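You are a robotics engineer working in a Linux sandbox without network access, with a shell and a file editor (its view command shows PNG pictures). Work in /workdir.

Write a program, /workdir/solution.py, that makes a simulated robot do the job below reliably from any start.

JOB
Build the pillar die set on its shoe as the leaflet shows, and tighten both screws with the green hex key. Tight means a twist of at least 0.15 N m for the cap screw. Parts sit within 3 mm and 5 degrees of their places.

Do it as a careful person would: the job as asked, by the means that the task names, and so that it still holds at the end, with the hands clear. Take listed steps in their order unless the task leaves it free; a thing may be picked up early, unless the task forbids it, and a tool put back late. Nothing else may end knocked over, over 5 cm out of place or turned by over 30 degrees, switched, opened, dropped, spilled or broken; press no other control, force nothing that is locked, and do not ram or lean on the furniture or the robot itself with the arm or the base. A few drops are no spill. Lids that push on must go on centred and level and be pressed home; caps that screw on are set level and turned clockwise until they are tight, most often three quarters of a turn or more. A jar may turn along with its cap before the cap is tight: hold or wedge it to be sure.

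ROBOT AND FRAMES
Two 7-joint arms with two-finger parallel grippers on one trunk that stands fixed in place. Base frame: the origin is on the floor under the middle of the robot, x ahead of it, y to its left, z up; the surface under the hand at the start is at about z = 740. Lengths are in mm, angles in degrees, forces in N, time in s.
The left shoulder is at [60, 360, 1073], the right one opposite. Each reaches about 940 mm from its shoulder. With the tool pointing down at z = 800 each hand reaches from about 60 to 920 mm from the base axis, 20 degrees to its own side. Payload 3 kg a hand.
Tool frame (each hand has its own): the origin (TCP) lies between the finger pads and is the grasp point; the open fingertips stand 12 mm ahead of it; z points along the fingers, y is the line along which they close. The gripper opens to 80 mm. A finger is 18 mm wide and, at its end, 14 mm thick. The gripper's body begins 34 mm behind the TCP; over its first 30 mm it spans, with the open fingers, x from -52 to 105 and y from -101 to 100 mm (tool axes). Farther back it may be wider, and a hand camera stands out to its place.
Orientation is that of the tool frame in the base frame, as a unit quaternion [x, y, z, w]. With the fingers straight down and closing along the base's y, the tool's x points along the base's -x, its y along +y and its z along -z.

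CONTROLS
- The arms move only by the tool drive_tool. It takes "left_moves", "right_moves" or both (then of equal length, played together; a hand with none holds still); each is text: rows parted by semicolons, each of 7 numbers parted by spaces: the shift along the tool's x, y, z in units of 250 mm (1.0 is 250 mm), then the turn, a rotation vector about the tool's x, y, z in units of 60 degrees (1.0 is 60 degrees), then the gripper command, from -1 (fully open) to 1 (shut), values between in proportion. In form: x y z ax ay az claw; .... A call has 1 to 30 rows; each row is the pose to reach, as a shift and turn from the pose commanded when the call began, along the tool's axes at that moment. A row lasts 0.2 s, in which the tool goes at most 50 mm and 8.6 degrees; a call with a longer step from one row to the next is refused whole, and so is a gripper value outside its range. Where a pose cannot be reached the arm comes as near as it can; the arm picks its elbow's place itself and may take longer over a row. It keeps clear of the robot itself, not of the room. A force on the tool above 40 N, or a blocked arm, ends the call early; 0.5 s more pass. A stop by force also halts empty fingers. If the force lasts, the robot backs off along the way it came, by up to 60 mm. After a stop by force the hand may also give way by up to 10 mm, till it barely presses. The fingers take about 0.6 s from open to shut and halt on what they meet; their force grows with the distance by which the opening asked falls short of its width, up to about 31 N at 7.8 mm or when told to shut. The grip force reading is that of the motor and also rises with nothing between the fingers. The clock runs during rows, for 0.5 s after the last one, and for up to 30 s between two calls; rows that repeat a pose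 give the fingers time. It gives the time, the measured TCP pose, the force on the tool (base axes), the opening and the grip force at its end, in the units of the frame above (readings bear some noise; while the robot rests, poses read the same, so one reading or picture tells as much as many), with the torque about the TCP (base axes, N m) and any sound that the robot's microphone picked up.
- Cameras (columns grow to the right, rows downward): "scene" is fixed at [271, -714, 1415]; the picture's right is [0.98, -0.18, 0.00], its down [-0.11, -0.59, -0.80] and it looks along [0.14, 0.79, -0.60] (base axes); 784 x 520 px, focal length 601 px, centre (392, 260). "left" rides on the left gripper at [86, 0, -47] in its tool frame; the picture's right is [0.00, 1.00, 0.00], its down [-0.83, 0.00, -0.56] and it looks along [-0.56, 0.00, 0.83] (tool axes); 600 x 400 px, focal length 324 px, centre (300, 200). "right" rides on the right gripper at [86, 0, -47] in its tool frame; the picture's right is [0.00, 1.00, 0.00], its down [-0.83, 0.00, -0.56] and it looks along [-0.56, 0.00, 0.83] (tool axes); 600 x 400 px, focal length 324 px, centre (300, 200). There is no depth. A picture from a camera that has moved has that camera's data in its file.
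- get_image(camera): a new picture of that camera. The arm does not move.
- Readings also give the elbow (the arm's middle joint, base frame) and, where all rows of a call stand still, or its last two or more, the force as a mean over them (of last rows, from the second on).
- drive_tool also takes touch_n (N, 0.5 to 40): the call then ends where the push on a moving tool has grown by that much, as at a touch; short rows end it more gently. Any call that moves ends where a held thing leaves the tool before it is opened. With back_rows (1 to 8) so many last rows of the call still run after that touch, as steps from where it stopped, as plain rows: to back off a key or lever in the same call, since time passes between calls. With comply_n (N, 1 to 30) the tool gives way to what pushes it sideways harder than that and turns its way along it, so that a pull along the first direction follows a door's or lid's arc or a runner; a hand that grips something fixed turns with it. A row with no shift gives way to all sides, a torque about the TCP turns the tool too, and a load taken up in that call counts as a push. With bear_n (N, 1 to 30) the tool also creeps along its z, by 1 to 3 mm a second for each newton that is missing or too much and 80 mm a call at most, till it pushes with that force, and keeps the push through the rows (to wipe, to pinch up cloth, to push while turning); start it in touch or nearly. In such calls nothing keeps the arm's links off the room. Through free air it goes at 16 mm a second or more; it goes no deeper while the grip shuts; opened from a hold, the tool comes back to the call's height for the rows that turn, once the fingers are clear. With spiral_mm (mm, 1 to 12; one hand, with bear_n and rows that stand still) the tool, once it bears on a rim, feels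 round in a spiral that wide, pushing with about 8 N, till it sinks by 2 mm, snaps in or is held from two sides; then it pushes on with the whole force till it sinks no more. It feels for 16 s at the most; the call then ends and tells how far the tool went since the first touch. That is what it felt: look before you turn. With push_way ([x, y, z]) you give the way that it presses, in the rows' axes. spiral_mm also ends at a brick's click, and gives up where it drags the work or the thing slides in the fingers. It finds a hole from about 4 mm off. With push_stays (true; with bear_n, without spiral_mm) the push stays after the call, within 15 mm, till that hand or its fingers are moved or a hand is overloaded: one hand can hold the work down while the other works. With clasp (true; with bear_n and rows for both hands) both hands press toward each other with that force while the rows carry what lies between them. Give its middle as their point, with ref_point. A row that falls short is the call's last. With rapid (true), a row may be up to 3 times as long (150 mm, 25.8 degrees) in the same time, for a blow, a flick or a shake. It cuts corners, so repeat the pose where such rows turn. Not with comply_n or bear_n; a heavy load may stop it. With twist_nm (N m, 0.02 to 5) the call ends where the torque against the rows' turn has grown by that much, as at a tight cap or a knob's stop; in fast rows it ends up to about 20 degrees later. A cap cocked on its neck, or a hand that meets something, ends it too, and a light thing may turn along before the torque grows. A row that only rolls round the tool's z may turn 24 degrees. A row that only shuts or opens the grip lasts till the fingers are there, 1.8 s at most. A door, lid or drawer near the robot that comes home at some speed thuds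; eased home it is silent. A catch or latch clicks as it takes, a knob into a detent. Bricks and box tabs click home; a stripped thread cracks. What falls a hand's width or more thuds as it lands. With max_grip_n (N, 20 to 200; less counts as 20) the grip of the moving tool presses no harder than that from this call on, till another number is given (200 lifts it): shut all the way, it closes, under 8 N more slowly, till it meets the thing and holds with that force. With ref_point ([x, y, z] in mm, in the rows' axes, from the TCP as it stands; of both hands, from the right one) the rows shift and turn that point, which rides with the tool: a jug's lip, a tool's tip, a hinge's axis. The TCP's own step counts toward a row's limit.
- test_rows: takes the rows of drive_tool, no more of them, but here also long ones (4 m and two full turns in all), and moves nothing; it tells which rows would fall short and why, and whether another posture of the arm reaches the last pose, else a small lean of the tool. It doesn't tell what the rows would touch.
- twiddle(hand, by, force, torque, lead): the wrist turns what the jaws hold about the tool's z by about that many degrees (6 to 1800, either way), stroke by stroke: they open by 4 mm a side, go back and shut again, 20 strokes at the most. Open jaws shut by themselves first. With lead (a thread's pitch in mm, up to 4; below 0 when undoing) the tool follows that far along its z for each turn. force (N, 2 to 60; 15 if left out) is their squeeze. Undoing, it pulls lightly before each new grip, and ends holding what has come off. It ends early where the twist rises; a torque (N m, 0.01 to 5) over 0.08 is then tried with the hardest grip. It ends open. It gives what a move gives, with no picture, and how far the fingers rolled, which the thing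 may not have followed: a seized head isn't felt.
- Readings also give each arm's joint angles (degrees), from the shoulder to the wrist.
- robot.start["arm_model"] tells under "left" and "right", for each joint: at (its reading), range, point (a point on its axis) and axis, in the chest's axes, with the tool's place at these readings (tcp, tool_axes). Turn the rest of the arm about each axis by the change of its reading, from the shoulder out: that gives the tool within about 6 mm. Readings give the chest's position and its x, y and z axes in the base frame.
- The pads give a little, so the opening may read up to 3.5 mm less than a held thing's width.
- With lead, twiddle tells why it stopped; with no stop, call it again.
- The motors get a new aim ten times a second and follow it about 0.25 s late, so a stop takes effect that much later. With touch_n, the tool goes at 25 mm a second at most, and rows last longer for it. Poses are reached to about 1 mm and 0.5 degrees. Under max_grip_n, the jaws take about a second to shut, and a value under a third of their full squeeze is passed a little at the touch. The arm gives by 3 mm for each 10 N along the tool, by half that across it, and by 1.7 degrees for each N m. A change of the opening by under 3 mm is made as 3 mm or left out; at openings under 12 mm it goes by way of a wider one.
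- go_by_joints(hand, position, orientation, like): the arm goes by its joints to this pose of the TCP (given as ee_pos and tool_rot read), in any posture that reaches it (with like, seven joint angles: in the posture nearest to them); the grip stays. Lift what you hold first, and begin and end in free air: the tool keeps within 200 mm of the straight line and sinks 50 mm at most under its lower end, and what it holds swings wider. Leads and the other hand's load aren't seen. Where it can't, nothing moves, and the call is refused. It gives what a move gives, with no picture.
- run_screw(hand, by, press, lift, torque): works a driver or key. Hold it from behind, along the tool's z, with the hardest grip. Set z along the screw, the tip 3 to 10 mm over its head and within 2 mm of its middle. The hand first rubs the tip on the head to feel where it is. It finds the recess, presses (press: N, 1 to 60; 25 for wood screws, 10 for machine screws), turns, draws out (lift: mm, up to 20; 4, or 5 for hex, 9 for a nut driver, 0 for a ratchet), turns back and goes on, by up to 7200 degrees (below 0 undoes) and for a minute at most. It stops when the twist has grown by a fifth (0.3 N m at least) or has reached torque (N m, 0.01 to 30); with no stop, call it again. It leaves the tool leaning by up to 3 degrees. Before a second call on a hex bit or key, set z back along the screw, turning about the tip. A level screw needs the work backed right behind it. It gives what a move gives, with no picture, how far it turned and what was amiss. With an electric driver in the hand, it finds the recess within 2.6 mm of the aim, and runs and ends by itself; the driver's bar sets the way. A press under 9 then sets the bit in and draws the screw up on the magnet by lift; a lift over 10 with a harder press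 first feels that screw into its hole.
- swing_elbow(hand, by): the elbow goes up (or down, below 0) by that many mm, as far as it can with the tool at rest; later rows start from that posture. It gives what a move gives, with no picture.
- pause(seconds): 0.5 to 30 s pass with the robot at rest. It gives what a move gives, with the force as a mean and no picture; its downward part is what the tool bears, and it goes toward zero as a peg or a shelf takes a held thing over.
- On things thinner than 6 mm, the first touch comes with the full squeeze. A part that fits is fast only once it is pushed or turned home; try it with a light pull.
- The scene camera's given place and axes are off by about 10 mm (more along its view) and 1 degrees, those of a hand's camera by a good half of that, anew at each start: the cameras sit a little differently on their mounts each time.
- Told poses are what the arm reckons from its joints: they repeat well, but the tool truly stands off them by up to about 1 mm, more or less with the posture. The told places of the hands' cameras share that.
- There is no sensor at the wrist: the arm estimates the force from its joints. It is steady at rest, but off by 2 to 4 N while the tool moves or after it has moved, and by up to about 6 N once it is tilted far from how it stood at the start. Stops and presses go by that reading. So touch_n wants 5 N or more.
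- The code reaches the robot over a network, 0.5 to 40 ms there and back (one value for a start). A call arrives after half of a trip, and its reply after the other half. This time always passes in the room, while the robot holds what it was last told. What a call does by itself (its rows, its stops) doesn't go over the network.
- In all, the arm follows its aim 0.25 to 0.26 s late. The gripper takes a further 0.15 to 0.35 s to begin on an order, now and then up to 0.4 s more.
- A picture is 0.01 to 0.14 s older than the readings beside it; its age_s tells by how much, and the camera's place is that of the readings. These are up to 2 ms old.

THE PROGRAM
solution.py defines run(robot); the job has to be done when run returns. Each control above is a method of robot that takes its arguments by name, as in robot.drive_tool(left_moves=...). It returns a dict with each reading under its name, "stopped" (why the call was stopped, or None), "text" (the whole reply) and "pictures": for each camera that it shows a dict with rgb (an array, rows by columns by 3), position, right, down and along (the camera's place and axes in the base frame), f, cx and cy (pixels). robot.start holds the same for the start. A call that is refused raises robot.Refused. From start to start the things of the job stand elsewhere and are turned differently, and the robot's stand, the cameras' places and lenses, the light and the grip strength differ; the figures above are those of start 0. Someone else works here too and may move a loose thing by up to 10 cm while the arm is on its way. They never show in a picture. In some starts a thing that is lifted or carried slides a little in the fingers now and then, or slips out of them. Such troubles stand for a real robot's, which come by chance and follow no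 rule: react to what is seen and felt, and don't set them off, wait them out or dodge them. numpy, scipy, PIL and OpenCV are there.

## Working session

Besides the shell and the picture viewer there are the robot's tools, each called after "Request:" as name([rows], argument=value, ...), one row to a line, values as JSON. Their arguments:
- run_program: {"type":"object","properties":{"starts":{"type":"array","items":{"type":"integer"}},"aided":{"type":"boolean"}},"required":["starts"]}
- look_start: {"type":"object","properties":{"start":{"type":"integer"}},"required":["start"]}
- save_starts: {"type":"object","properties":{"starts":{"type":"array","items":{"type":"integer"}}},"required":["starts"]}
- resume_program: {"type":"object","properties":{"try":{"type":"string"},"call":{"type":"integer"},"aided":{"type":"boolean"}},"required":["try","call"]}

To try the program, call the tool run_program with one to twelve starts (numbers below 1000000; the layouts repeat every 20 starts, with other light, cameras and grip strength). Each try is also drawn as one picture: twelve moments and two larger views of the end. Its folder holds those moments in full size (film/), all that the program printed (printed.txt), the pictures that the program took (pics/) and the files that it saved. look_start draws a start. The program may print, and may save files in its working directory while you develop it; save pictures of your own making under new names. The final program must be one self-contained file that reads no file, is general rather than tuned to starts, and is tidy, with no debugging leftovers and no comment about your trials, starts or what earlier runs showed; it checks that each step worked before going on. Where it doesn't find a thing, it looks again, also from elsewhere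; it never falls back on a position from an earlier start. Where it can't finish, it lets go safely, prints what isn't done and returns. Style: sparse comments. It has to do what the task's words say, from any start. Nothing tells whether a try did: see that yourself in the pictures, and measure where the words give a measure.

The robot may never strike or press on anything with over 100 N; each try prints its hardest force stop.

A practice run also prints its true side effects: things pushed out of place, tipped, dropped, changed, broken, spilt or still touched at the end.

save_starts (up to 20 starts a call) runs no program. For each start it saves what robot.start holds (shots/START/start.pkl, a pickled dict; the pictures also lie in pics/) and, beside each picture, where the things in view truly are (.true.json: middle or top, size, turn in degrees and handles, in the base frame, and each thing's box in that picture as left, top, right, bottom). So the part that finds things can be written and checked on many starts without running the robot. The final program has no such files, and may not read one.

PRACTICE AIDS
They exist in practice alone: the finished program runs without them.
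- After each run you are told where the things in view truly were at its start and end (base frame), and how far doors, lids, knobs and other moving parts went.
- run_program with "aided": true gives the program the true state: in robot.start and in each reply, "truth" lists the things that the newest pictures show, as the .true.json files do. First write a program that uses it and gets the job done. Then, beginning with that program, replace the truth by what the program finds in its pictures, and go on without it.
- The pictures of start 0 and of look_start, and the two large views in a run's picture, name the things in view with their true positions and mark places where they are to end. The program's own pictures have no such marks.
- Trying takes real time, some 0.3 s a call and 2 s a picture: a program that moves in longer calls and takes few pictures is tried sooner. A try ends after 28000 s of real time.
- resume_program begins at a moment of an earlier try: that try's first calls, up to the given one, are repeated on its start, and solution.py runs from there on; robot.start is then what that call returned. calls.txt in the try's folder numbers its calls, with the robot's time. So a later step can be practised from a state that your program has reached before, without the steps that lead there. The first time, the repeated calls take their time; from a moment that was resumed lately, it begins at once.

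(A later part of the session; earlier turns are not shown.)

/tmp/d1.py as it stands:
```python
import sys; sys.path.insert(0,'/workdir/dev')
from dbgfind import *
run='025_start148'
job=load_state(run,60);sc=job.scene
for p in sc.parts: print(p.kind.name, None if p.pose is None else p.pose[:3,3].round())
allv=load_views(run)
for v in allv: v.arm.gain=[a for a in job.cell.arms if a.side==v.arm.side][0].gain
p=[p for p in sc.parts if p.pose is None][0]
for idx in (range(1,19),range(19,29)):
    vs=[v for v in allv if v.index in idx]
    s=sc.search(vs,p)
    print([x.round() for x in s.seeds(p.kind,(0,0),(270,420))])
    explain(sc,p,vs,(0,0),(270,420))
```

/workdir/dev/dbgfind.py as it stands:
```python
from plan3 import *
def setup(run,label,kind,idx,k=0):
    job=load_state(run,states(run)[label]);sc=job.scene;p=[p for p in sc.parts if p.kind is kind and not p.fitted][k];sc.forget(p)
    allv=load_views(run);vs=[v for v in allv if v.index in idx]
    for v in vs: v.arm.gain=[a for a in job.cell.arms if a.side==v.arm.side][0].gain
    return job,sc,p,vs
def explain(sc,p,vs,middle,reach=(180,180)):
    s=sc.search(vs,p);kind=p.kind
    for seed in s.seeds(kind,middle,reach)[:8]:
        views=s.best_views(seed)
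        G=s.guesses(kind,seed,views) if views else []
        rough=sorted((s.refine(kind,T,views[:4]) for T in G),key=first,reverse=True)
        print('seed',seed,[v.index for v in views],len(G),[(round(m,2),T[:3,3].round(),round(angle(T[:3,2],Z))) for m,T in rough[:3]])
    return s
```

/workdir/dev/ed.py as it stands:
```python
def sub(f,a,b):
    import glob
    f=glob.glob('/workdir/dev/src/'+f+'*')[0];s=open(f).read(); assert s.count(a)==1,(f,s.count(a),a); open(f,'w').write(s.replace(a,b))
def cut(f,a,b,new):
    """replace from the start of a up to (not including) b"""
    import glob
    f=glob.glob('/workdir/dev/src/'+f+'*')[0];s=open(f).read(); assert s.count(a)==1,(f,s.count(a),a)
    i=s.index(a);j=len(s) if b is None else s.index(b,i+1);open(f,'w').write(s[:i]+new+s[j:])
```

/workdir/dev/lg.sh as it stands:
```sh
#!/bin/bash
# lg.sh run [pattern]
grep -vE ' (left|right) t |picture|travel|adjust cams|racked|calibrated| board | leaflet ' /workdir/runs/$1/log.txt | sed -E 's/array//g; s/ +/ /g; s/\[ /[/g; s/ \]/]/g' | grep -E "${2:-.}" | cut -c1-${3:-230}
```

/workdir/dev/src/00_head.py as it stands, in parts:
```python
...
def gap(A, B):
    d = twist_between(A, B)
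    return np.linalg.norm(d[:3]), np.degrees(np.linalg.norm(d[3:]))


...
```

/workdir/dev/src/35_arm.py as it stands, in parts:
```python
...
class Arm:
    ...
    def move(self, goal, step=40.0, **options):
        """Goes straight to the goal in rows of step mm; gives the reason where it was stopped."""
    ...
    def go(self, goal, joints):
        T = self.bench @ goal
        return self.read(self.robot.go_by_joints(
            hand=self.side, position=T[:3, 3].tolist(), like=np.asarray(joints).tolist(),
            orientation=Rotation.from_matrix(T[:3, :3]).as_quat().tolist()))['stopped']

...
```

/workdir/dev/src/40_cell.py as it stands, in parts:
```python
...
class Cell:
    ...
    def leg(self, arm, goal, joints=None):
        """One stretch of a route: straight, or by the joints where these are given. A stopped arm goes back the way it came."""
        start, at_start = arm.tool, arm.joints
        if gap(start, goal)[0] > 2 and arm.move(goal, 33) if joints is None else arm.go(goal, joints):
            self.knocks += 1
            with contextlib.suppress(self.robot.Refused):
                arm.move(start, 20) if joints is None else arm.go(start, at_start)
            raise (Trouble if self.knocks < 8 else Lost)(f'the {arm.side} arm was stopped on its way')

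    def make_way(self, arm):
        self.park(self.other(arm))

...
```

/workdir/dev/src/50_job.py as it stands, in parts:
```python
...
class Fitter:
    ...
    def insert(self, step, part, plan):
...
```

```bash
cd /workdir/dev; export OMP_NUM_THREADS=1; cat > /tmp/e.py <<'E'
import sys; sys.path.insert(0,'/workdir/dev')
from ed import *
cut('40_',"        start, at_start = arm.tool, arm.joints\n        if gap","    def make_way","""        def head_for(T, q):
            return (gap(arm.tool, T)[0] > 2 and arm.move(T, 33)) if joints is None else arm.go(T, q)

        back = arm.tool, arm.joints
        if head_for(goal, joints):
            self.knocks += 1
            with contextlib.suppress(self.robot.Refused):
                head_for(*back)
            raise (Trouble if self.knocks < 8 else Lost)(f'the {arm.side} arm was stopped on its way')

""")
E
python3 /tmp/e.py; python3 /tmp/d1.py 2>&1 | tail -19 | cut -c1-260; for r in ../runs/02[45]_*; do echo $r $(grep -E ' spot ' $r/log.txt | awk '{c=substr($2,2)+0; if (c<135) print}' | sed -E 's/.*spot //; s/\(array.*//; s/None.*//' | awk '{ if ($NF<0.6) printf "%s; ", $0}'); done
```

```text
die button [-97.  30.  10.]
[array([-135., -237.,   -6.]), array([  39., -231.,    6.]), array([-204.,  -78.,   -6.]), array([-93., 207.,  18.]), array([-204.,   21.,   -6.]), array([  42., -291.,   -6.]), array([-204., -162.,   -6.]), array([-204., -126.,   -6.]), array([ 111., -291.,  
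seed [-135.   -237.     -5.65] [16, 1, 3, 18, 15] 14 [(0.44, array([-137., -234.,   -0.]), 51), (0.35, array([-131., -238.,    9.]), 96), (0.33, array([-135., -235.,    0.]), 49)]
seed [  39.   -231.      6.35] [3, 16, 5, 10, 1] 14 [(0.12, array([  37., -241.,    3.]), 92), (0.09, array([  32., -240.,   14.]), 45), (0.09, array([  32., -241.,   14.]), 48)]
seed [-204.    -78.     -5.65] [4, 15, 14, 11, 2] 14 [(0, array([-218.,  -75.,    3.]), 5), (0, array([-220.,  -73.,    3.]), 177), (0, array([-218.,  -81.,   -6.]), 96)]
seed [-93.   207.    18.35] [12, 7, 1, 5, 10] 14 [(0.03, array([-99., 212.,  21.]), 40), (0.03, array([-102.,  207.,   18.]), 55), (0.01, array([-102.,  204.,   18.]), 73)]
seed [-204.     21.     -5.65] [14, 2, 6, 4, 9] 14 [(0, array([-215.,   25.,    5.]), 6), (0, array([-217.,   28.,   -6.]), 83), (0, array([-217.,   25.,   -6.]), 79)]
seed [  42.   -291.     -5.65] [16, 17, 12, 2, 18] 14 [(0.09, array([  42., -280.,    8.]), 117), (0.07, array([  42., -287.,    7.]), 128), (0.05, array([  42., -284.,    7.]), 61)]
seed [-204.   -162.     -5.65] [15, 14, 18, 2, 12] 0 []
seed [-204.   -126.     -5.65] [11, 15, 14, 18, 2] 13 [(0, array([-219., -118.,    1.]), 7), (0, array([-219., -118.,    2.]), 165), (0, array([-219., -120.,   -8.]), 81)]
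[array([-132., -234.,   -6.]), array([-123., -120.,    6.]), array([  45., -291.,   -6.]), array([-126.,  -87.,    6.]), array([ 114., -291.,   -6.]), array([-129.,  267.,    6.]), array([ -24., -291.,   -6.]), array([   3., -291.,   -6.]), array([ -66., -291.
seed [-132.   -234.     -5.65] [28, 19, 25, 27, 26] 14 [(0.71, array([-135., -234.,    1.]), 43), (0.52, array([-133., -239.,    5.]), 75), (0.5, array([-135., -235.,    2.]), 41)]
seed [-123.   -120.      6.35] [28, 25, 26, 27, 19] 14 [(0.16, array([-126., -112.,   17.]), 108), (0.16, array([-122., -119.,   21.]), 50), (0.15, array([-120., -119.,   23.]), 70)]
seed [  45.   -291.     -5.65] [26, 27, 25, 21, 28] 6 [(0.08, array([  30., -296.,   15.]), 67), (0.07, array([  31., -296.,   16.]), 50), (0.05, array([  32., -296.,   17.]), 50)]
seed [-126.    -87.      6.35] [19, 25, 20, 24, 22] 14 [(0.01, array([-124.,  -94.,   21.]), 67), (0.01, array([-118.,  -96.,   30.]), 93), (0.0, array([-130.,  -95.,   24.]), 38)]
seed [ 114.   -291.     -5.65] [26, 27, 28, 25] 3 [(0.0, array([ 107., -277.,  127.]), 137), (0.0, array([ 108., -276.,  122.]), 82), (0.0, array([ 104., -279.,  116.]), 83)]
seed [-129.    267.      6.35] [22, 21, 20, 23] 14 [(0.0, array([-127.,  256.,   18.]), 36), (0.0, array([-124.,  254.,   17.]), 62), (0.0, array([-128.,  255.,   24.]), 32)]
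seed [ -24.   -291.     -5.65] [27, 26, 25, 28] 0 []
seed [   3.   -291.     -5.65] [28, 27, 25] 14 [(0.1, array([  12., -297.,   17.]), 70), (0.08, array([   9., -295.,   19.]), 47), (0.0, array([  12., -295.,   20.]), 36)]
../runs/024_start122
../runs/024_start124
../runs/024_start128
../runs/024_start129
../runs/024_start130
../runs/024_start131
../runs/024_start132
../runs/024_start133 stripper bridge 0.54 ;
../runs/024_start135
../runs/024_start139
../runs/025_start140
../runs/025_start141
../runs/025_start143
../runs/025_start145
../runs/025_start146
../runs/025_start147
../runs/025_start148 cap screw 0 ; cap screw 0.32 ; cap screw 0.3 ; cap screw 0.32 ; cap screw 0.51 ;
../runs/025_start154
../runs/025_start157
../runs/025_start158
```

```bash
cd /workdir/dev; cat src/52_screws*; ./lg.sh 025_start154 . 200 | awk '$1>2000' | grep -v -E 'refit|in hand|gauged' | head -150
```

```text
# ---------------------------------------------------------------- the screws

PITCH, ENGAGED, MOST_PROUD = 1.25, 2.3, 5.8
SOCKET_PLAY, WRIST_FROM, WRIST_TO = 6, -201, 107
KEY_GRIP = Grip(shifted(ACROSS, 42 * Z), 16, 0)


class Screwdriver:
    """Works the hex key: stroke by stroke, lifting it out of the screw's head to turn the wrist back."""

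    def __init__(self, fitter):
        self.fitter, self.cell, self.scene = fitter, fitter.cell, fitter.scene
        self.key = self.scene.key
        self.plan = self.arm = None
        self.snug, self.error = 0, np.zeros(3)

    @property
    def tip(self):
        return apply(self.key.in_hand, KEY.bottom * Z)

    def key_is_home(self):
        return self.key.pose is not None and np.less(misfit(KEY, self.key.pose, RACK_SEATS[KEY][0]), (6, 22)).all()

    def put_back(self):
        """Stands the key in its holder, from the hand or from wherever it has got to."""
        if self.arm and self.arm.load:
            try:
                self.fitter.insert(HOLDER, self.key, self.plan)
            except Trouble as trouble:
                note('TROUBLE', trouble)  # dev
                self.fitter.recover()
        self.scene.loose_ones(KEY)
        if not self.key_is_home():
            self.fitter.build(HOLDER)

    def take(self, wary):
        places = np.array([shifted(turn(Z, yaw), [*SHOE_AT, 180]) for yaw in range(0, 360, 30)])
        plan = plan_move(self.cell, self.scene.relief(self.key), alike(KEY, self.key.pose), [KEY_GRIP], places, np.zeros(len(places)), 20)
        if plan is None:
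            raise Lost('there is no room to take the hex key')
        note('PLAN key', show(plan))  # dev
        self.arm, self.plan = plan.arm, Plan(0, plan.arm, KEY_GRIP, place=plan.pick)
        self.cell.make_way(self.arm)
        self.fitter.take(self.key, plan, wary)
        self.snug = self.arm.width

    def above(self, screw, height, yaw):
        T = turn(Z, yaw) @ DOWN
        return shifted(T, apply(screw.pose, SCREW.top * Z) + height * Z - apply(T, self.tip) - self.error)

    def depth(self, screw):
        return (apply(screw.pose, SCREW.top * Z) - apply(self.arm.tool, self.tip) - self.error)[2]

    def proud(self, step):
        plate, = self.scene.guides(step)
        return step.part.pose[2, 3] - plate.pose[2, 3] + 11.8

    def arrive(self, screw):
        """Comes over the screw across the plate, where the key shows against a light ground."""
        T = self.above(screw, 30, 0)
        self.cell.travel(self.arm, T, self.cell.posture(self.arm, T, moving=0.2)[0])

    def gauge_key(self, before, after):
        """Measures how the key sits in the fingers. It stands still in both views, while the ground behind it changes."""
        arm, twin = self.arm, copy.copy(before)
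        twin.camera, twin.screens = after.camera, after.screens
        prior = stiffness([2, 0.8, 2], [1, 3, 1], arm.tool)
        T = fit(KEY.shape, arm.tool @ self.key.in_hand, [twin, after], prior, reaches=(8, 6, 4, 3, 2, 2))[0]
        note('   key', round(support(KEY.shape, T, [twin, after]), 2), apply(inv(arm.tool) @ T, KEY.bottom * Z), after.index, round(angle(T[:3, 2], -arm.tool[:3, 2]), 1))  # dev
        seen = support(KEY.shape, T, [twin, after]) > 0.45
        if seen:
            self.key.in_hand = inv(arm.tool) @ T
        if not seen or angle(T[:3, 2], -arm.tool[:3, 2]) > 3 or abs(self.tip[0]) > 6:
            raise Trouble('the hex key has slid in the fingers')

    def wind_back(self, step):
        """Unwinds the wrist to suit the socket's heading. Views before and after tell where the tip and the screw are."""
        arm, key, screw = self.arm, self.key, step.part
        before = arm.view([(KEY.shape, arm.tool @ key.in_hand)])
        room = arm.joints[6] - WRIST_FROM + 3
        arm.roll((room + heading(arm.tool[:3, 0]) - step.socket) % 60 - room, 23, self.tip)
        after = arm.view()
        self.gauge_key(before, after)
        after.screens.append((KEY.shape, arm.tool @ key.in_hand))
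        z = screw.pose[2, 3] + np.clip(self.proud(step), -0.3, MOST_PROUD) - self.proud(step)
        screw.pose = way_in(self.scene, replace(step, guide=TOP_PLATE), z)
        self.scene.refit([before, after], sinking=screw)
        self.scene.verify(*self.scene.guides(step), [before, after])
        self.error = apply(after.camera @ inv(arm.lens), self.tip) - apply(arm.tool, self.tip)

    def enter(self, screw, feel):
        """Tries the tip in the screw's head at several headings; tells whether it went in."""
        arm, yaw = self.arm, heading(-self.arm.tool[:3, 0])
        for twist in (0, 30, 45, 15):
            if twist:
                arm.shift(3 * Z, 3)
            arm.move(self.above(screw, 2.5, yaw - twist), 10)
            arm.move(self.above(screw, -4.5, yaw - twist), 1.2, touch_n=7)
            self.say('down %d' % twist, screw)  # dev
            if self.depth(screw) < -2:
                screw.pose = shifted(screw.pose, min(-self.depth(screw), 2.5) * Z)
            if self.depth(screw) < ENGAGED and feel and twist == 15:
                arm.feel_for_hole(8, 2)
                self.say('felt', screw)  # dev
            if self.depth(screw) >= ENGAGED:
                return True
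        return False

    def pried(self):
        return max(self.arm.width - self.snug, 0)

    def ease(self, degrees):
        """Rolls back into the socket's play, and further where the key has pried the jaws apart."""
        self.arm.roll(-degrees - 3 * self.pried(), 3, self.tip)

    def stops_again(self, screw):
        self.ease(7)
        stopped = self.arm.roll(min(24, WRIST_TO + 6 - self.arm.joints[6]), 2, self.tip, bear_n=7, twist_nm=0.3)
        self.say('proof', screw)  # dev
        return (bool(stopped) or self.pried() > 0.25) and self.depth(screw) >= ENGAGED

    def stroke(self, step, to_the_end):
        """Turns as far as the wrist goes, slowly where the head nears the plate; tells whether the screw came tight."""
        arm, screw, start = self.arm, step.part, self.arm.joints[6]
        free = np.clip((self.proud(step) - 0.8) * 360 / PITCH, 0, WRIST_TO - start)
        stopped = free > 30 and arm.roll(free, 23, self.tip, bear_n=6, twist_nm=0.5)
        self.say('fast', screw)  # dev
        if to_the_end and not stopped and WRIST_TO - arm.joints[6] > 30:
            stopped = arm.roll(min(WRIST_TO - arm.joints[6], 246), 8.4, self.tip, bear_n=7, twist_nm=0.35)
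            self.say('slow', screw)  # dev
        screw.pose = shifted(screw.pose, -Z * PITCH * (arm.joints[6] - start) / 360)
        tight = bool(stopped) and self.stops_again(screw)
        step.socket = heading(arm.tool[:3, 0]) + SOCKET_PLAY + 3 * self.pried()
        self.ease(7 if stopped else 3)
        return tight

    def lift_out(self):
        """Draws the key out of the head; tells whether it came freely. One that sticks and lifts the top is rolled back."""
        arm, freely = self.arm, True
        for rise in (7, 5):
            arm.shift(rise * Z, 3)
            for _ in range(4):
                if arm.force[2] < -4:
                    note('STUCK', arm.force)  # dev
                    arm.roll(-4, 1, self.tip)
                    freely = False
        arm.shift(22 * Z, 22)
        return freely

    def say(self, what, screw):  # dev
        arm = self.arm  # dev
        note('   S', what, 'tip', apply(arm.tool, self.tip), 'depth', round(self.depth(screw), 2), 'F', arm.force, 'M', arm.torque, 'yaw', round(heading(arm.tool[:3, 0]), 1), 'q7', arm.joints[6], 'w', arm.width, [l for l in arm.said.splitlines() if not l.startswith(('left', 'right', 'chest', 't:'))])  # dev

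    def drive(self, step, leave):
        """Runs the screw in until it stands leave mm proud; with 0, until it is tight."""
        screw, misses, held_fast = step.part, 0, False
        if step.tight or leave and self.proud(step) < leave:
            return
        self.arrive(screw)
        for _ in range(16):
            self.wind_back(step)
            note('SCREW', step, screw.pose[:3, 3], 'proud', round(self.proud(step), 2), 'error', self.error, [(p.pose[:3, 3], round(heading(p.pose[:3, 0]), 1)) for p in self.scene.parts if p.kind in (TOP_PLATE, SHANK_PLATE)])  # dev
            step.tight = held_fast and self.proud(step) < 1
            if step.tight or leave and self.proud(step) < leave:
                return
            entered = self.enter(screw, misses > 1)
            held_fast = entered and self.stroke(step, not leave)
            held_fast &= self.lift_out()
            misses = 0 if entered else misses + 1
            if misses > 3:
                break
            if misses:
                step.socket += 7.5
                self.arrive(screw)
        raise Trouble(f'the {step} does not tighten')

    def tighten(self, one, other):
        """Starts one screw so that the plate can't swing, then tightens the other, then the first."""
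        try:
            for attempt in range(7):
                try:
                    self.put_back()
                    self.take(attempt < 2)
                    for step, leave in ((one, 3.3), (other, 0), (one, 0)):
                        self.drive(step, leave)
                    return
                except Trouble as trouble:
                    note('TROUBLE', trouble)  # dev
                    with contextlib.suppress(Trouble):
                        if self.arm and self.arm.load:
                            self.lift_out()
                        else:
                            self.fitter.recover()
        finally:
            self.put_back()
2026.8 c705 key 0.77 [0.89 -0.08 92.19] 121 0.4
2027.2 c705 SCREW cap screw on the left [-24.2 27.11 104.81] proud 5.11 error [-0.34 0.18 0.12] [(([-24.17, -0.02, 85.5]), -0.3), (([-23.65, -0.4 , 111.51]), -0.3)]
2032.0 c707 S down 0 tip [-23.82 28.4 120.08] depth -1.38 F [2.2 -0.8 0.69] M 0.11 yaw -45.7 q7 118.5 w 15.7 []
2048.6 c710 S down 30 tip [-24.35 27.33 118.17] depth 0.52 F [0.4 0.9 0.3] M 0.02 yaw -75.1 q7 91.8 w 15.7 ["stopped in row 7 (left hand): the force on the tool changed by as much as was asked; the co
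2069.4 c713 S down 45 tip [-23.79 27.49 118.27] depth 0.43 F [-0.6 0.4 1.3] M 0.17 yaw -90.1 q7 77.1 w 15.7 ["stopped in row 5 (left hand): the force on the tool changed by as much as was asked; the c
2098.0 c716 S down 15 tip [-24.18 27.43 117.98] depth 0.72 F [-0.2 0.9 -0.8] M 0.03 yaw -60.2 q7 106.8 w 15.7 ["stopped in row 7 (left hand): the force on the tool changed by as much as was asked; the
2142.4 c725 key 0.78 [0.65 -0.07 92.08] 123 0.4
2142.8 c725 SCREW cap screw on the left [-23.98 27.36 104.78] proud 5.06 error [-0.6 0.5 -0.09] [(([-24.1 , 0. , 85.53]), -0.3), (([-23.6 , -0.38, 111.52]), -0.3)]
2171.8 c727 S down 0 tip [-23.31 27.66 114.88] depth 3.98 F [0.1 -0.7 -0.2] M 0.1 yaw -45.8 q7 118.6 w 15.7 []
2171.8 c727 S fast tip [-23.31 27.66 114.88] depth 3.98 F [0.1 -0.7 -0.2] M 0.1 yaw -45.8 q7 118.6 w 15.7 []
2209.3 c736 key 0.79 [0.61 -0.02 92.06] 125 0.4
2209.7 c736 SCREW cap screw on the left [-24. 27.09 105.01] proud 5.26 error [-0.35 -0.14 -0.08] [(([-24.05, 0.23, 85.49]), -0.2), (([-23.46, -0.68, 111.56]), -0.2)]
2218.0 c738 S down 0 tip [-23.47 29.24 119.31] depth -0.21 F [1.1 0.1 0.2] M 0.0 yaw -45.4 q7 118.6 w 15.7 []
2244.8 c741 S down 30 tip [-23.95 27.66 118.2] depth 0.89 F [0.9 0.1 0.8] M 0.02 yaw -74.9 q7 92.0 w 15.7 ["stopped in row 6 (left hand): the force on the tool changed by as much as was asked; the com
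2266.9 c744 S down 45 tip [-23.98 27.56 118.11] depth 0.99 F [1.5 0.1 -0.4] M 0.03 yaw -89.9 q7 77.1 w 15.7 ["stopped in row 7 (left hand): the force on the tool changed by as much as was asked; the c
2287.5 c747 S down 15 tip [-23.95 27.57 118.2] depth 0.89 F [-1.9 1. 1.51] M 0.04 yaw -59.9 q7 106.9 w 15.7 ["stopped in row 6 (left hand): the force on the tool changed by as much as was asked; the c
2318.0 c756 key 0.78 [0.52 -0.02 91.95] 127 0.3
2318.3 c756 SCREW cap screw on the left [-24.01 27.23 104.9] proud 5.14 error [-0.32 0.21 0.03] [(([-24.05, 0.06, 85.51]), -0.3), (([-23.58, -0.44, 111.56]), -0.3)]
2331.7 c758 S down 0 tip [-24.27 27.58 117.21] depth 1.66 F [0.6 -1.3 -1.5] M 0.09 yaw -45.6 q7 118.7 w 15.7 []
2355.0 c761 S down 30 tip [-24.15 27.32 118.51] depth 0.36 F [1.81 -0.6 1.99] M -0.15 yaw -75.5 q7 91.2 w 15.7 ["stopped in row 6 (left hand): the force on the tool changed by as much as was asked; th
2374.1 c764 S down 45 tip [-23.85 27.34 118.11] depth 0.76 F [0.11 3.3 1.5] M -0.02 yaw -90.0 q7 77.3 w 15.7 ["stopped in row 7 (left hand): the force on the tool changed by as much as was asked; the 
2395.6 c767 S down 15 tip [-23.81 27.44 118.21] depth 0.66 F [0.9 1.7 1.1] M -0.1 yaw -60.0 q7 106.7 w 15.7 ["stopped in row 7 (left hand): the force on the tool changed by as much as was asked; the c
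2434.4 c776 key 0.79 [0.28 0.01 91.82] 129 0.2
2434.8 c776 SCREW cap screw on the left [-23.99 27.19 104.9] proud 5.14 error [-0.39 0.29 0.04] [(([-24.09, -0.04, 85.53]), -0.3), (([-23.66, -0.38, 111.56]), -0.3)]
2443.4 c778 S down 0 tip [-23.38 28.28 118.94] depth -0.09 F [0.7 -0.3 -1.6] M -0.03 yaw -45.6 q7 118.7 w 15.7 []
2461.5 c781 S down 30 tip [-24.05 27.29 118.24] depth 0.61 F [1.6 1.1 0.9] M -0.09 yaw -74.9 q7 92.0 w 15.7 ["stopped in row 6 (left hand): the force on the tool changed by as much as was asked; the c
2478.7 c784 S down 45 tip [-23.08 26.62 119.24] depth -0.38 F [0.1 -0.2 1.1] M -0.03 yaw -90.0 q7 77.2 w 15.7 ["stopped in row 6 (left hand): the force on the tool changed by as much as was asked; the
2503.9 c787 S down 15 tip [-24.17 27.38 118.24] depth 0.61 F [-0.8 0.4 -0.6] M 0.06 yaw -60.0 q7 106.8 w 15.7 ["stopped in row 6 (left hand): the force on the tool changed by as much as was asked; the
2700.3 c788 S felt tip [-23.79 26.57 112.85] depth 6.01 F [-0.58 0.5 6.1] M 0.12 yaw -60.4 q7 106.8 w 15.7 ['the left tool went since the first touch: [0.5, 0.5, -5.3]']
2700.3 c788 S fast tip [-23.79 26.57 112.85] depth 6.01 F [-0.58 0.5 6.1] M 0.12 yaw -60.4 q7 106.8 w 15.7 ['the left tool went since the first touch: [0.5, 0.5, -5.3]']
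2737.8 c797 key 0.8 [-0.74 -0.08 90.28] 131 0.4
2738.2 c797 SCREW cap screw on the left [-23.76 27. 105.17] proud 5.4 error [-0.54 0.33 -0.14] [(([-23.97, 0.16, 85.49]), -0.2), (([-23.41, -0.63, 111.58]), -0.3)]
2743.3 c799 S down 0 tip [-23.08 29.38 121.78] depth -2.48 F [0.5 -1. -0.6] M -0.02 yaw -45.6 q7 118.8 w 15.7 []
2756.2 c802 S down 30 tip [-22.92 26.67 119.08] depth 2.7 F [0.51 -1.7 3.2] M 0.1 yaw -75.1 q7 92.0 w 15.7 []
2756.2 c802 S fast tip [-22.92 26.67 119.08] depth 2.7 F [0.51 -1.7 3.2] M 0.1 yaw -75.1 q7 92.0 w 15.7 []
2779.5 c811 key 0.78 [-0.62 -0.07 90.29] 133 0.3
2779.9 c811 SCREW cap screw on the left [-23.76 27. 105.48] proud 5.68 error [0.13 0.05 -0.17] [(([-23.77, 0.29, 85.49]), -0.1), (([-23.28, -0.68, 111.59]), -0.3)]
2787.5 c813 S down 0 tip [-23.72 28.79 119.07] depth 0.57 F [0.1 0.2 1.2] M 0.08 yaw -45.6 q7 118.7 w 15.7 []
2806.5 c816 S down 30 tip [-23.95 27.08 118.27] depth 1.37 F [-0.4 -0.2 1.] M -0.07 yaw -75.1 q7 92.1 w 15.7 ["stopped in row 7 (left hand): the force on the tool changed by as much as was asked; the 
< truncated 128 characters >left hand): the force on the tool changed by as much as was asked; the c
2847.9 c822 S down 15 tip [-23.98 27.37 117.97] depth 1.67 F [1.5 -1.2 0.2] M 0.01 yaw -60.1 q7 106.9 w 15.7 ["stopped in row 6 (left hand): the force on the tool changed by as much as was asked; the 
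2881.5 c831 key 0.78 [-0.79 0.1 90.1] 135 0.4
2881.9 c831 SCREW cap screw on the left [-23.84 27.24 105.16] proud 5.37 error [-0.21 0.03 -0.1] [(([-23.96, -0.07, 85.49]), -0.3), (([-23.49, -0.46, 111.58]), -0.3)]
2888.2 c833 S down 0 tip [-23.26 28.66 119.96] depth -0.7 F [0.6 -1. 0.1] M 0.06 yaw -45.6 q7 118.8 w 15.6 []
2909.0 c836 S down 30 tip [-23.86 27.13 118.16] depth 1.1 F [0.9 -0.1 0.1] M -0.04 yaw -75.2 q7 91.9 w 15.6 ["stopped in row 7 (left hand): the force on the tool changed by as much as was asked; the c
2932.0 c839 S down 45 tip [-23.74 27.35 118.06] depth 1.2 F [0.4 0.3 -0.] M 0.01 yaw -90.2 q7 77.2 w 15.6 ["stopped in row 7 (left hand): the force on the tool changed by as much as was asked; the com
2956.2 c842 S down 15 tip [-23.94 27.31 118.06] depth 1.2 F [0.7 -0.7 0.4] M 0.1 yaw -60.3 q7 106.4 w 15.6 ["stopped in row 8 (left hand): the force on the tool changed by as much as was asked; the co
2990.0 c851 key 0.78 [-1.03 0.09 89.95] 137 0.5
2990.4 c851 SCREW cap screw on the left [-23.84 27.18 105.11] proud 5.34 error [-0.47 0.33 -0.05] [(([-23.94, -0.12, 85.51]), -0.3), (([-23.51, -0.46, 111.57]), -0.3)]
2996.4 c853 S down 0 tip [-23.53 28.07 119.1] depth 0.05 F [0.8 0.3 0.9] M 0.08 yaw -45.7 q7 118.7 w 15.6 []
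3016.6 c856 S down 30 tip [-23.98 27.23 118.31] depth 0.84 F [0.4 -0.6 0.3] M 0.03 yaw -75.3 q7 91.9 w 15.6 ["stopped in row 6 (left hand): the force on the tool changed by as much as was asked; the c
3034.0 c859 S down 45 tip [-22.65 27.16 119.1] depth 0.05 F [0.8 1.1 0.5] M 0.11 yaw -90.2 q7 77.2 w 15.6 ["stopped in row 5 (left hand): the force on the tool changed by as much as was asked; the com
3053.3 c862 S down 15 tip [-23.16 26.35 119.2] depth -0.05 F [1.5 -0.8 0.1] M 0.0 yaw -59.8 q7 107.2 w 15.6 ["stopped in row 6 (left hand): the force on the tool changed by as much as was asked; the c
3243.0 c863 S felt tip [-24.78 26.95 112.7] depth 6.45 F [2.42 -2.5 8.29] M 0.02 yaw -58.6 q7 108.7 w 15.6 ['the left tool went since the first touch: [-1.3, 1.3, -6.3]']
3243.0 c863 S fast tip [-24.78 26.95 112.7] depth 6.45 F [2.42 -2.5 8.29] M 0.02 yaw -58.6 q7 108.7 w 15.6 ['the left tool went since the first touch: [-1.3, 1.3, -6.3]']
3284.1 c872 key 0.77 [-1.06 -0.33 88.37] 139 0.6
3284.5 c872 SCREW cap screw on the left [-23.96 27.22 105.53] proud 5.72 error [-0.21 0.12 0.08] [(([-24.32, 0.04, 85.49]), -0.1), (([-23.7 , -0.35, 111.61]), -0.1)]
3289.5 c874 S down 0 tip [-23.76 28.53 120.3] depth -0.84 F [0.6 1.7 -0.7] M 0.06 yaw -45.4 q7 118.9 w 15.6 []
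3301.5 c877 S down 30 tip [-23.3 27.68 118.99] depth 0.46 F [1.6 -0.8 1.3] M 0.23 yaw -75.3 q7 91.7 w 15.6 ["stopped in row 4 (left hand): the force on the tool changed by as much as was asked; the co
3316.0 c880 S down 45 tip [-23.73 27.49 119.] depth 0.46 F [0.6 -0.3 0.6] M 0.09 yaw -89.9 q7 77.6 w 15.6 ["stopped in row 6 (left hand): the force on the tool changed by as much as was asked; the com
3333.2 c883 S down 15 tip [-23.51 27.01 119.39] depth 0.06 F [-0.21 1.1 -2.3] M -0.03 yaw -59.8 q7 107.1 w 15.6 ["stopped in row 6 (left hand): the force on the tool changed by as much as was asked; t
3361.6 c892 key 0.77 [-1.06 -0.25 88.26] 141 0.5
3362.0 c892 SCREW cap screw on the left [-24.39 27.34 105.17] proud 5.39 error [-0.27 0.35 -0.16] [(([-24.38, 0.24, 85.52]), -0.0), (([-23.89, -0.12, 111.58]), -0.0)]
3373.0 c894 S down 0 tip [-24.43 28.03 118.3] depth 1.03 F [0.71 -1.6 2.2] M 0.16 yaw -45.7 q7 118.8 w 15.6 []
3391.5 c897 S down 30 tip [-24.2 27.93 118.4] depth 0.93 F [0.4 1.3 -0.1] M 0.06 yaw -75.2 q7 91.7 w 15.6 ["stopped in row 6 (left hand): the force on the tool changed by as much as was asked; the com
3409.3 c900 S down 45 tip [-24.48 27.7 118.11] depth 1.21 F [1.7 -0.5 -0.01] M 0.1 yaw -90.4 q7 77.2 w 15.6 ["stopped in row 8 (left hand): the force on the tool changed by as much as was asked; the c
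3427.7 c903 S down 15 tip [-24.2 27.57 117.9] depth 1.43 F [0.2 -1.1 0.8] M 0.09 yaw -59.9 q7 106.8 w 15.6 ["stopped in row 7 (left hand): the force on the tool changed by as much as was asked; the co
3454.6 c912 key 0.78 [-1.31 -0.07 88.14] 143 0.6
3455.0 c912 SCREW cap screw on the left [-24.4 27.55 105.13] proud 5.37 error [-0.54 0.31 -0.02] [(([-24.4 , 0.25, 85.53]), -0.0), (([-23.93, -0.09, 111.56]), -0.0)]
3464.4 c914 S down 0 tip [-23.81 29.07 119.14] depth 0.02 F [1.21 0.6 2.3] M 0.02 yaw -45.7 q7 118.8 w 15.6 []
3482.2 c917 S down 30 tip [-23.14 27.69 119.02] depth 0.13 F [-1. 1.2 0.3] M 0.03 yaw -75.6 q7 91.3 w 15.6 ["stopped in row 7 (left hand): the force on the tool changed by as much as was asked; the co
3496.0 c920 S down 45 tip [-23.64 27.03 119.33] depth -0.18 F [1. 0.8 1.4] M -0.02 yaw -90.2 q7 77.2 w 15.6 ["stopped in row 6 (left hand): the force on the tool changed by as much as was asked; the c
3516.7 c923 S down 15 tip [-24.38 27.62 117.74] depth 1.42 F [0.49 -1.3 -2.4] M 0.07 yaw -60.0 q7 106.8 w 15.6 ["stopped in row 7 (left hand): the force on the tool changed by as much as was asked; th
3690.6 c924 S felt tip [-24.61 28.19 112.43] depth 6.73 F [-0.98 -4.1 8.3] M -0.04 yaw -61.0 q7 106.6 w 15.6 ['the left tool went since the first touch: [-0.8, 0.9, -1.9]']
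3690.6 c924 S fast tip [-24.61 28.19 112.43] depth 6.73 F [-0.98 -4.1 8.3] M -0.04 yaw -61.0 q7 106.6 w 15.6 ['the left tool went since the first touch: [-0.8, 0.9, -1.9]']
3725.5 c933 key 0.78 [-0.25 0.66 86.01] 145 0.5
3725.9 c933 SCREW cap screw on the left [-24.48 27.56 105.59] proud 5.8 error [-0.02 -0.2 0.13] [(([-24.65, 0.56, 85.51]), -0.0), (([-24.03, 0.2 , 111.59]), -0.0)]
3740.3 c935 S down 0 tip [-25.13 28.53 116.45] depth 3.01 F [-1.1 -0.4 0.8] M -0.05 yaw -45.8 q7 118.7 w 15.6 []
3740.3 c935 S fast tip [-25.13 28.53 116.45] depth 3.01 F [-1.1 -0.4 0.8] M -0.05 yaw -45.8 q7 118.7 w 15.6 []
3767.4 c944 key 0.78 [-0.01 0.98 85.92] 147 0.7
3767.7 c944 SCREW cap screw on the left [-24.6 27.93 105.9] proud 6.07 error [-0.19 -0.27 -0.11] [(([-24.68, 0.99, 85.5]), -0.1), (([-24.05, 0.59, 111.63]), 0.1)]
3771.9 c946 S down 0 tip [-24.38 30.45 121.04] depth -1.03 F [-1. -0.8 0.8] M 0.15 yaw -45.3 q7 118.8 w 15.6 []
3786.5 c949 S down 30 tip [-24.57 28.7 118.95] depth 1.07 F [-1. 2. 0.5] M 0.09 yaw -75.1 q7 91.7 w 15.6 ["stopped in row 7 (left hand): the force on the tool changed by as much as was asked; the comm
3802.0 c952 S down 45 tip [-24.3 27.6 119.54] depth 0.47 F [-0. 0.5 -1.4] M 0.02 yaw -90.2 q7 76.9 w 15.6 ["stopped in row 7 (left hand): the force on the tool changed by as much as was asked; the com
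3815.8 c955 S down 15 tip [-24.09 28.05 119.54] depth 0.47 F [1. -0.5 1.1] M -0.03 yaw -59.6 q7 107.1 w 15.6 ["stopped in row 6 (left hand): the force on the tool changed by as much as was asked; the 
3841.4 c964 key 0.76 [-0.11 0.7 85.85] 149 0.6
3841.7 c964 SCREW cap screw on the left [-24.63 28.44 105.34] proud 5.54 error [-0.41 -0.07 -0.14] [(([-24.68, 1.55, 85.55]), 0.0), (([-24.19, 1.1 , 111.6]), 0.1)]
3848.2 c966 S down 0 tip [-24.3 29.36 118.81] depth 0.67 F [-1.4 -0.4 1.1] M 0.04 yaw -45.3 q7 118.9 w 15.6 []
3865.4 c969 S down 30 tip [-24.64 28.88 118.71] depth 0.77 F [-2.9 -2.3 1.11] M 0.06 yaw -75.1 q7 91.3 w 15.6 ["stopped in row 7 (left hand): the force on the tool changed by as much as was asked; the
3875.7 c972 S down 45 tip [-24.05 28.32 119.31] depth 0.17 F [-0.8 -2.1 0.2] M -0.02 yaw -90.0 q7 77.0 w 15.6 ["stopped in row 4 (left hand): the force on the tool changed by as much as was asked; the
3888.1 c975 S down 15 tip [-24.52 29.08 118.51] depth 0.97 F [-1.2 -0.1 1.1] M 0.04 yaw -59.8 q7 106.9 w 15.6 ["stopped in row 6 (left hand): the force on the tool changed by as much as was asked; the
3899.6 c979 TROUBLE the cap screw on the left does not tighten
3938.3 c991 lowered hex key to 65.9 aim 66 F [1.01 -0.4 2.5] off [0.41 0.15]
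3971.0 c999 confirm hex key 0.63 [104.29 -265.67 65.69] lean [2.65 -3.65] yaw 90.6 profile [(65, 0.18), (66, 0.31), (66, 0.19), (65, 0.2), (66, 0.2)]
3971.6 c999 PLAN key 0.6 r g0.0 w16 pick 0.2 -5/-179 o30 place 0.4 0/-150 [-25 0 180] t0
3981.8 c1005 sighted hex key 0.47 [-2.38 1.14 -0.47 1.63 1.83 -0.18] 154
3989.4 c1009 gripped hex key want 16 got 15.7 off [0.29 -0.18 0.38]
4013.5 c1017 key 0.7 [2.12 0.7 92.35] 156 1.2
4013.9 c1017 SCREW cap screw on the left [-24.84 29. 104.54] proud 4.8 error [-0.76 -0.5 0.09] [(([-24.77, 2.01, 85.44]), -0.0), (([-24.16, 1.48, 111.54]), -0.0)]
4024.7 c1019 S down 0 tip [-24.57 28.85 118.6] depth -0.16 F [0.4 0.4 0.1] M 0.16 yaw 34.7 q7 -158.5 w 15.7 ["stopped in row 7 (right hand): the force on the tool changed by as much as was asked; the 
4038.7 c1022 S down 30 tip [-24.78 28.9 114.51] depth 3.94 F [-0.6 -0.1 0.] M 0.19 yaw 5.0 q7 -129.1 w 15.7 []
4069.4 c1023 S fast tip [-23.57 29.03 113.69] depth 4.75 F [0.71 -1.7 5.6] M 0.07 yaw 128.9 q7 101.4 w 15.7 []
4099.2 c1032 key 0.72 [2.65 -0.4 92.33] 158 1.4
4099.6 c1032 SCREW cap screw on the left [-24.8 29.26 103.84] proud 4.11 error [-0.99 -0.22 -0.04] [(([-24.84, 1.94, 85.37]), -0.0), (([-24.12, 1.58, 111.53]), -0.0)]
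4109.9 c1034 S down 0 tip [-24.47 29.09 113.92] depth 3.96 F [-0.7 -0.7 -0.2] M 0.21 yaw 14.9 q7 -139.8 w 15.7 []
4147.6 c1035 S fast tip [-23.49 28.73 112.71] depth 5.18 F [-1.4 -2.09 5.4] M 0.11 yaw 127.7 q7 101.7 w 15.7 []
4181.0 c1044 key 0.71 [3.32 -0.97 92.1] 160 1.9
4181.4 c1044 SCREW cap screw on the left [-24.75 29.27 102.76] proud 3.03 error [-0.92 0.11 -0.13] [(([-24.79, 2.18, 85.36]), -0.1), (([-24.02, 1.8 , 111.53]), -0.1)]
4201.0 c1050 key 0.69 [3.33 -0.67 92.2] 162 2.4
4201.4 c1050 SCREW cap screw on the right [-24.7 -24.75 104.86] proud 5.05 error [-0.39 -0.68 -0.31] [(([-24.61, 2.33, 85.26]), -0.2), (([-24.1 , 1.45, 111.61]), -0.1)]
4214.4 c1052 S down 0 tip [-23.78 -24.01 119.09] depth 0.08 F [-0.4 0.3 0.5] M 0.08 yaw 59.6 q7 -191.0 w 15.7 ["stopped in row 6 (right hand): the force on the tool changed by as much as was asked; th
4235.2 c1055 S down 30 tip [-24.83 -23.77 118.09] depth 1.08 F [-1.6 0.71 0.1] M -0.1 yaw 29.4 q7 -160.5 w 15.7 ["stopped in row 8 (right hand): the force on the tool changed by as much as was asked; 
4255.4 c1058 S down 45 tip [-24.71 -24.11 114.4] depth 4.77 F [-1.3 -0.5 0.2] M 0.14 yaw 14.4 q7 -145.5 w 15.7 []
4292.1 c1059 S fast tip [-23.77 -25.06 113.16] depth 6.01 F [0.01 -2.3 6.4] M 0.12 yaw 121.8 q7 105.3 w 15.7 []
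4329.8 c1068 key 0.7 [3.35 -1.02 91.95] 164 2.5
4330.1 c1068 SCREW cap screw on the right [-24.68 -24.55 103.77] proud 3.89 error [-0.23 -0.47 -0.52] [(([-24.69, 2.34, 85.26]), -0.0), (([-24.07, 1.8 , 111.67]), -0.1)]
4343.9 c1070 S down 0 tip [-24.9 -24.64 117.11] depth 1.18 F [0.2 0.6 0.6] M 0.23 yaw 67.9 q7 -199.0 w 15.7 ["stopped in row 7 (right hand): the force on the tool changed by as much as was asked; the 
4360.4 c1073 S down 30 tip [-25.14 -24.25 117.45] depth 0.83 F [0.1 1.1 0.1] M 0.13 yaw 37.9 q7 -169.3 w 15.7 ["stopped in row 7 (right hand): the force on the tool changed by as much as was asked; th
4377.1 c1076 S down 45 tip [-24.99 -23.9 117.35] depth 0.94 F [0.5 -0.7 0.9] M 0.21 yaw 22.7 q7 -154.0 w 15.7 ["stopped in row 7 (right hand): the force on the tool changed by as much as was asked; th
4395.2 c1079 S down 15 tip [-25.32 -24.16 117.44] depth 0.85 F [-0.8 0.5 0.3] M 0.14 yaw 52.8 q7 -184.3 w 15.7 ["stopped in row 7 (right hand): the force on the tool changed by as much as was asked; t
4418.2 c1088 key 0.71 [3.14 -0.32 91.85] 166 2.2
4418.5 c1088 SCREW cap screw on the right [-24.64 -24.68 103.55] proud 3.68 error [-0.92 -0.33 -0.38] [(([-24.65, 2.21, 85.28]), -0.1), (([-24.02, 1.4 , 111.67]), -0.1)]
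4431.3 c1090 S down 0 tip [-24.55 -24.4 113.82] depth 4.11 F [-1. -1.5 1.6] M 0.23 yaw 15.4 q7 -147.0 w 15.7 []
4478.7 c1091 S fast tip [-23.81 -25.41 112.53] depth 5.4 F [-0.19 -2.29 6.6] M -0.08 yaw 121.7 q7 104.5 w 15.7 []
4510.9 c1100 key 0.73 [3.84 -0.96 91.74] 168 2.8
4511.3 c1100 SCREW cap screw on the right [-24.63 -24.66 102.62] proud 2.7 error [-0.35 -0.45 -0.52] [(([-24.59, 2.25, 85.29]), -0.0), (([-23.96, 1.87, 111.73]), -0.1)]
4523.7 c1102 S down 0 tip [-24.14 -25.11 113.24] depth 3.91 F [-0.9 0.1 -0.3] M 0.19 yaw 67.8 q7 -199.1 w 15.7 []
4567.8 c1103 S fast tip [-23.74 -25.35 111.62] depth 5.52 F [-0.59 -0.79 5.2] M 0.09 yaw 121.4 q7 105.0 w 15.7 []
4604.7 c1112 key 0.72 [4.26 -0.97 91.57] 170 3.1
4604.7 c1112 TROUBLE the hex key has slid in the fingers
4639.3 c1124 lowered hex key to 66.3 aim 66 F [-2. 0.81 -0.3] off [-0.42 0.5]
4654.4 c1132 confirm hex key 0.63 [103.33 -266.16 66.24] lean [1.81 -4.74] yaw 90.4 profile [(68, 0.49), (67, 0.51), (66, 0.26), (67, 0.31), (68, 0.32)]
4654.9 c1132 PLAN key 0.4 r g0.0 w16 pick 0.1 -5/-180 o30 place 0.3 0/ 180 [-25 0 180] t0
4659.7 c1137 sighted hex key 0.55 [-1.82 -0.49 -0.78 -0.22 0.8 -0.31] 175
4667.4 c1141 gripped hex key want 16 got 15.7 off [0.08 0.27 0.62]
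4689.6 c1149 key 0.68 [0.71 -0.64 93.01] 177 0.3
4690.0 c1149 SCREW cap screw on the right [-24.34 -24.68 101.97] proud 2.03 error [-0.24 -1. -0.5] [(([-24.39, 2.27, 85.3]), -0.1), (([-23.86, 1.38, 111.74]), -0.0)]
4701.4 c1151 S down 0 tip [-24.73 -24.74 111.78] depth 4.69 F [-1.21 -1. -1.4] M 0.16 yaw 67.2 q7 -194.5 w 15.7 []
4751.3 c1152 S fast tip [-23.62 -24.7 110.28] depth 6.19 F [-0.4 -2.49 6.1] M 0.15 yaw 125.4 q7 103.7 w 15.7 []
4783.8 c1161 key 0.67 [0.79 -0.89 92.73] 179 0.6
4784.1 c1161 SCREW cap screw on the right [-24.4 -24.62 100.76] proud 0.76 error [-0.24 -0.45 -0.22] [(([-24.42, 2.3 , 85.28]), -0.1), (([-23.84, 1.81, 111.8]), -0.1)]
4796.5 c1163 S down 0 tip [-24.3 -24.57 110.55] depth 4.42 F [-1.9 -1.19 0.] M 0.18 yaw 71.6 q7 -200.7 w 15.7 []
4796.5 c1163 S fast tip [-24.3 -24.57 110.55] depth 4.42 F [-1.9 -1.19 0.] M 0.18 yaw 71.6 q7 -200.7 w 15.7 []
4861.0 c1164 S slow tip [-23. -24.75 109.55] depth 5.42 F [-0.39 -1.89 6.5] M -0.02 yaw -174.6 q7 43.2 w 15.7 []
4892.7 c1173 key 0.66 [2. -0.76 92.47] 181 0.5
4893.1 c1173 SCREW cap screw on the right [-24.5 -24.77 99.86] proud -0.14 error [-0.38 -0.76 -0.23] [(([-24.45, 2.53, 85.31]), -0.1), (([-24.03, 1.49, 111.8]), -0.0)]
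4910.9 c1175 S down 0 tip [-24.69 -24.64 109.81] depth 4.28 F [-0.8 -0.9 0.5] M 0.06 yaw 71.6 q7 -201.1 w 15.7 []
4910.9 c1175 S fast tip [-24.69 -24.64 109.81] depth 4.28 F [-0.8 -0.9 0.5] M 0.06 yaw 71.6 q7 -201.1 w 15.7 []
4965.4 c1176 S slow tip [-23.78 -24.64 109.23] depth 4.85 F [-0.1 -0.7 -0.8] M 0.14 yaw -69.4 q7 -61.0 w 15.7 ['stopped in row 18 (right hand): the torque grew by the amount asked; the commanded pose 
4994.6 c1178 S proof tip [-23.39 -24.87 109.33] depth 4.27 F [-0.61 -1.1 -1.1] M 0.21 yaw -70.8 q7 -59.8 w 15.7 ['stopped in row 6 (right hand): the torque grew by the amount asked; the commanded pose
```

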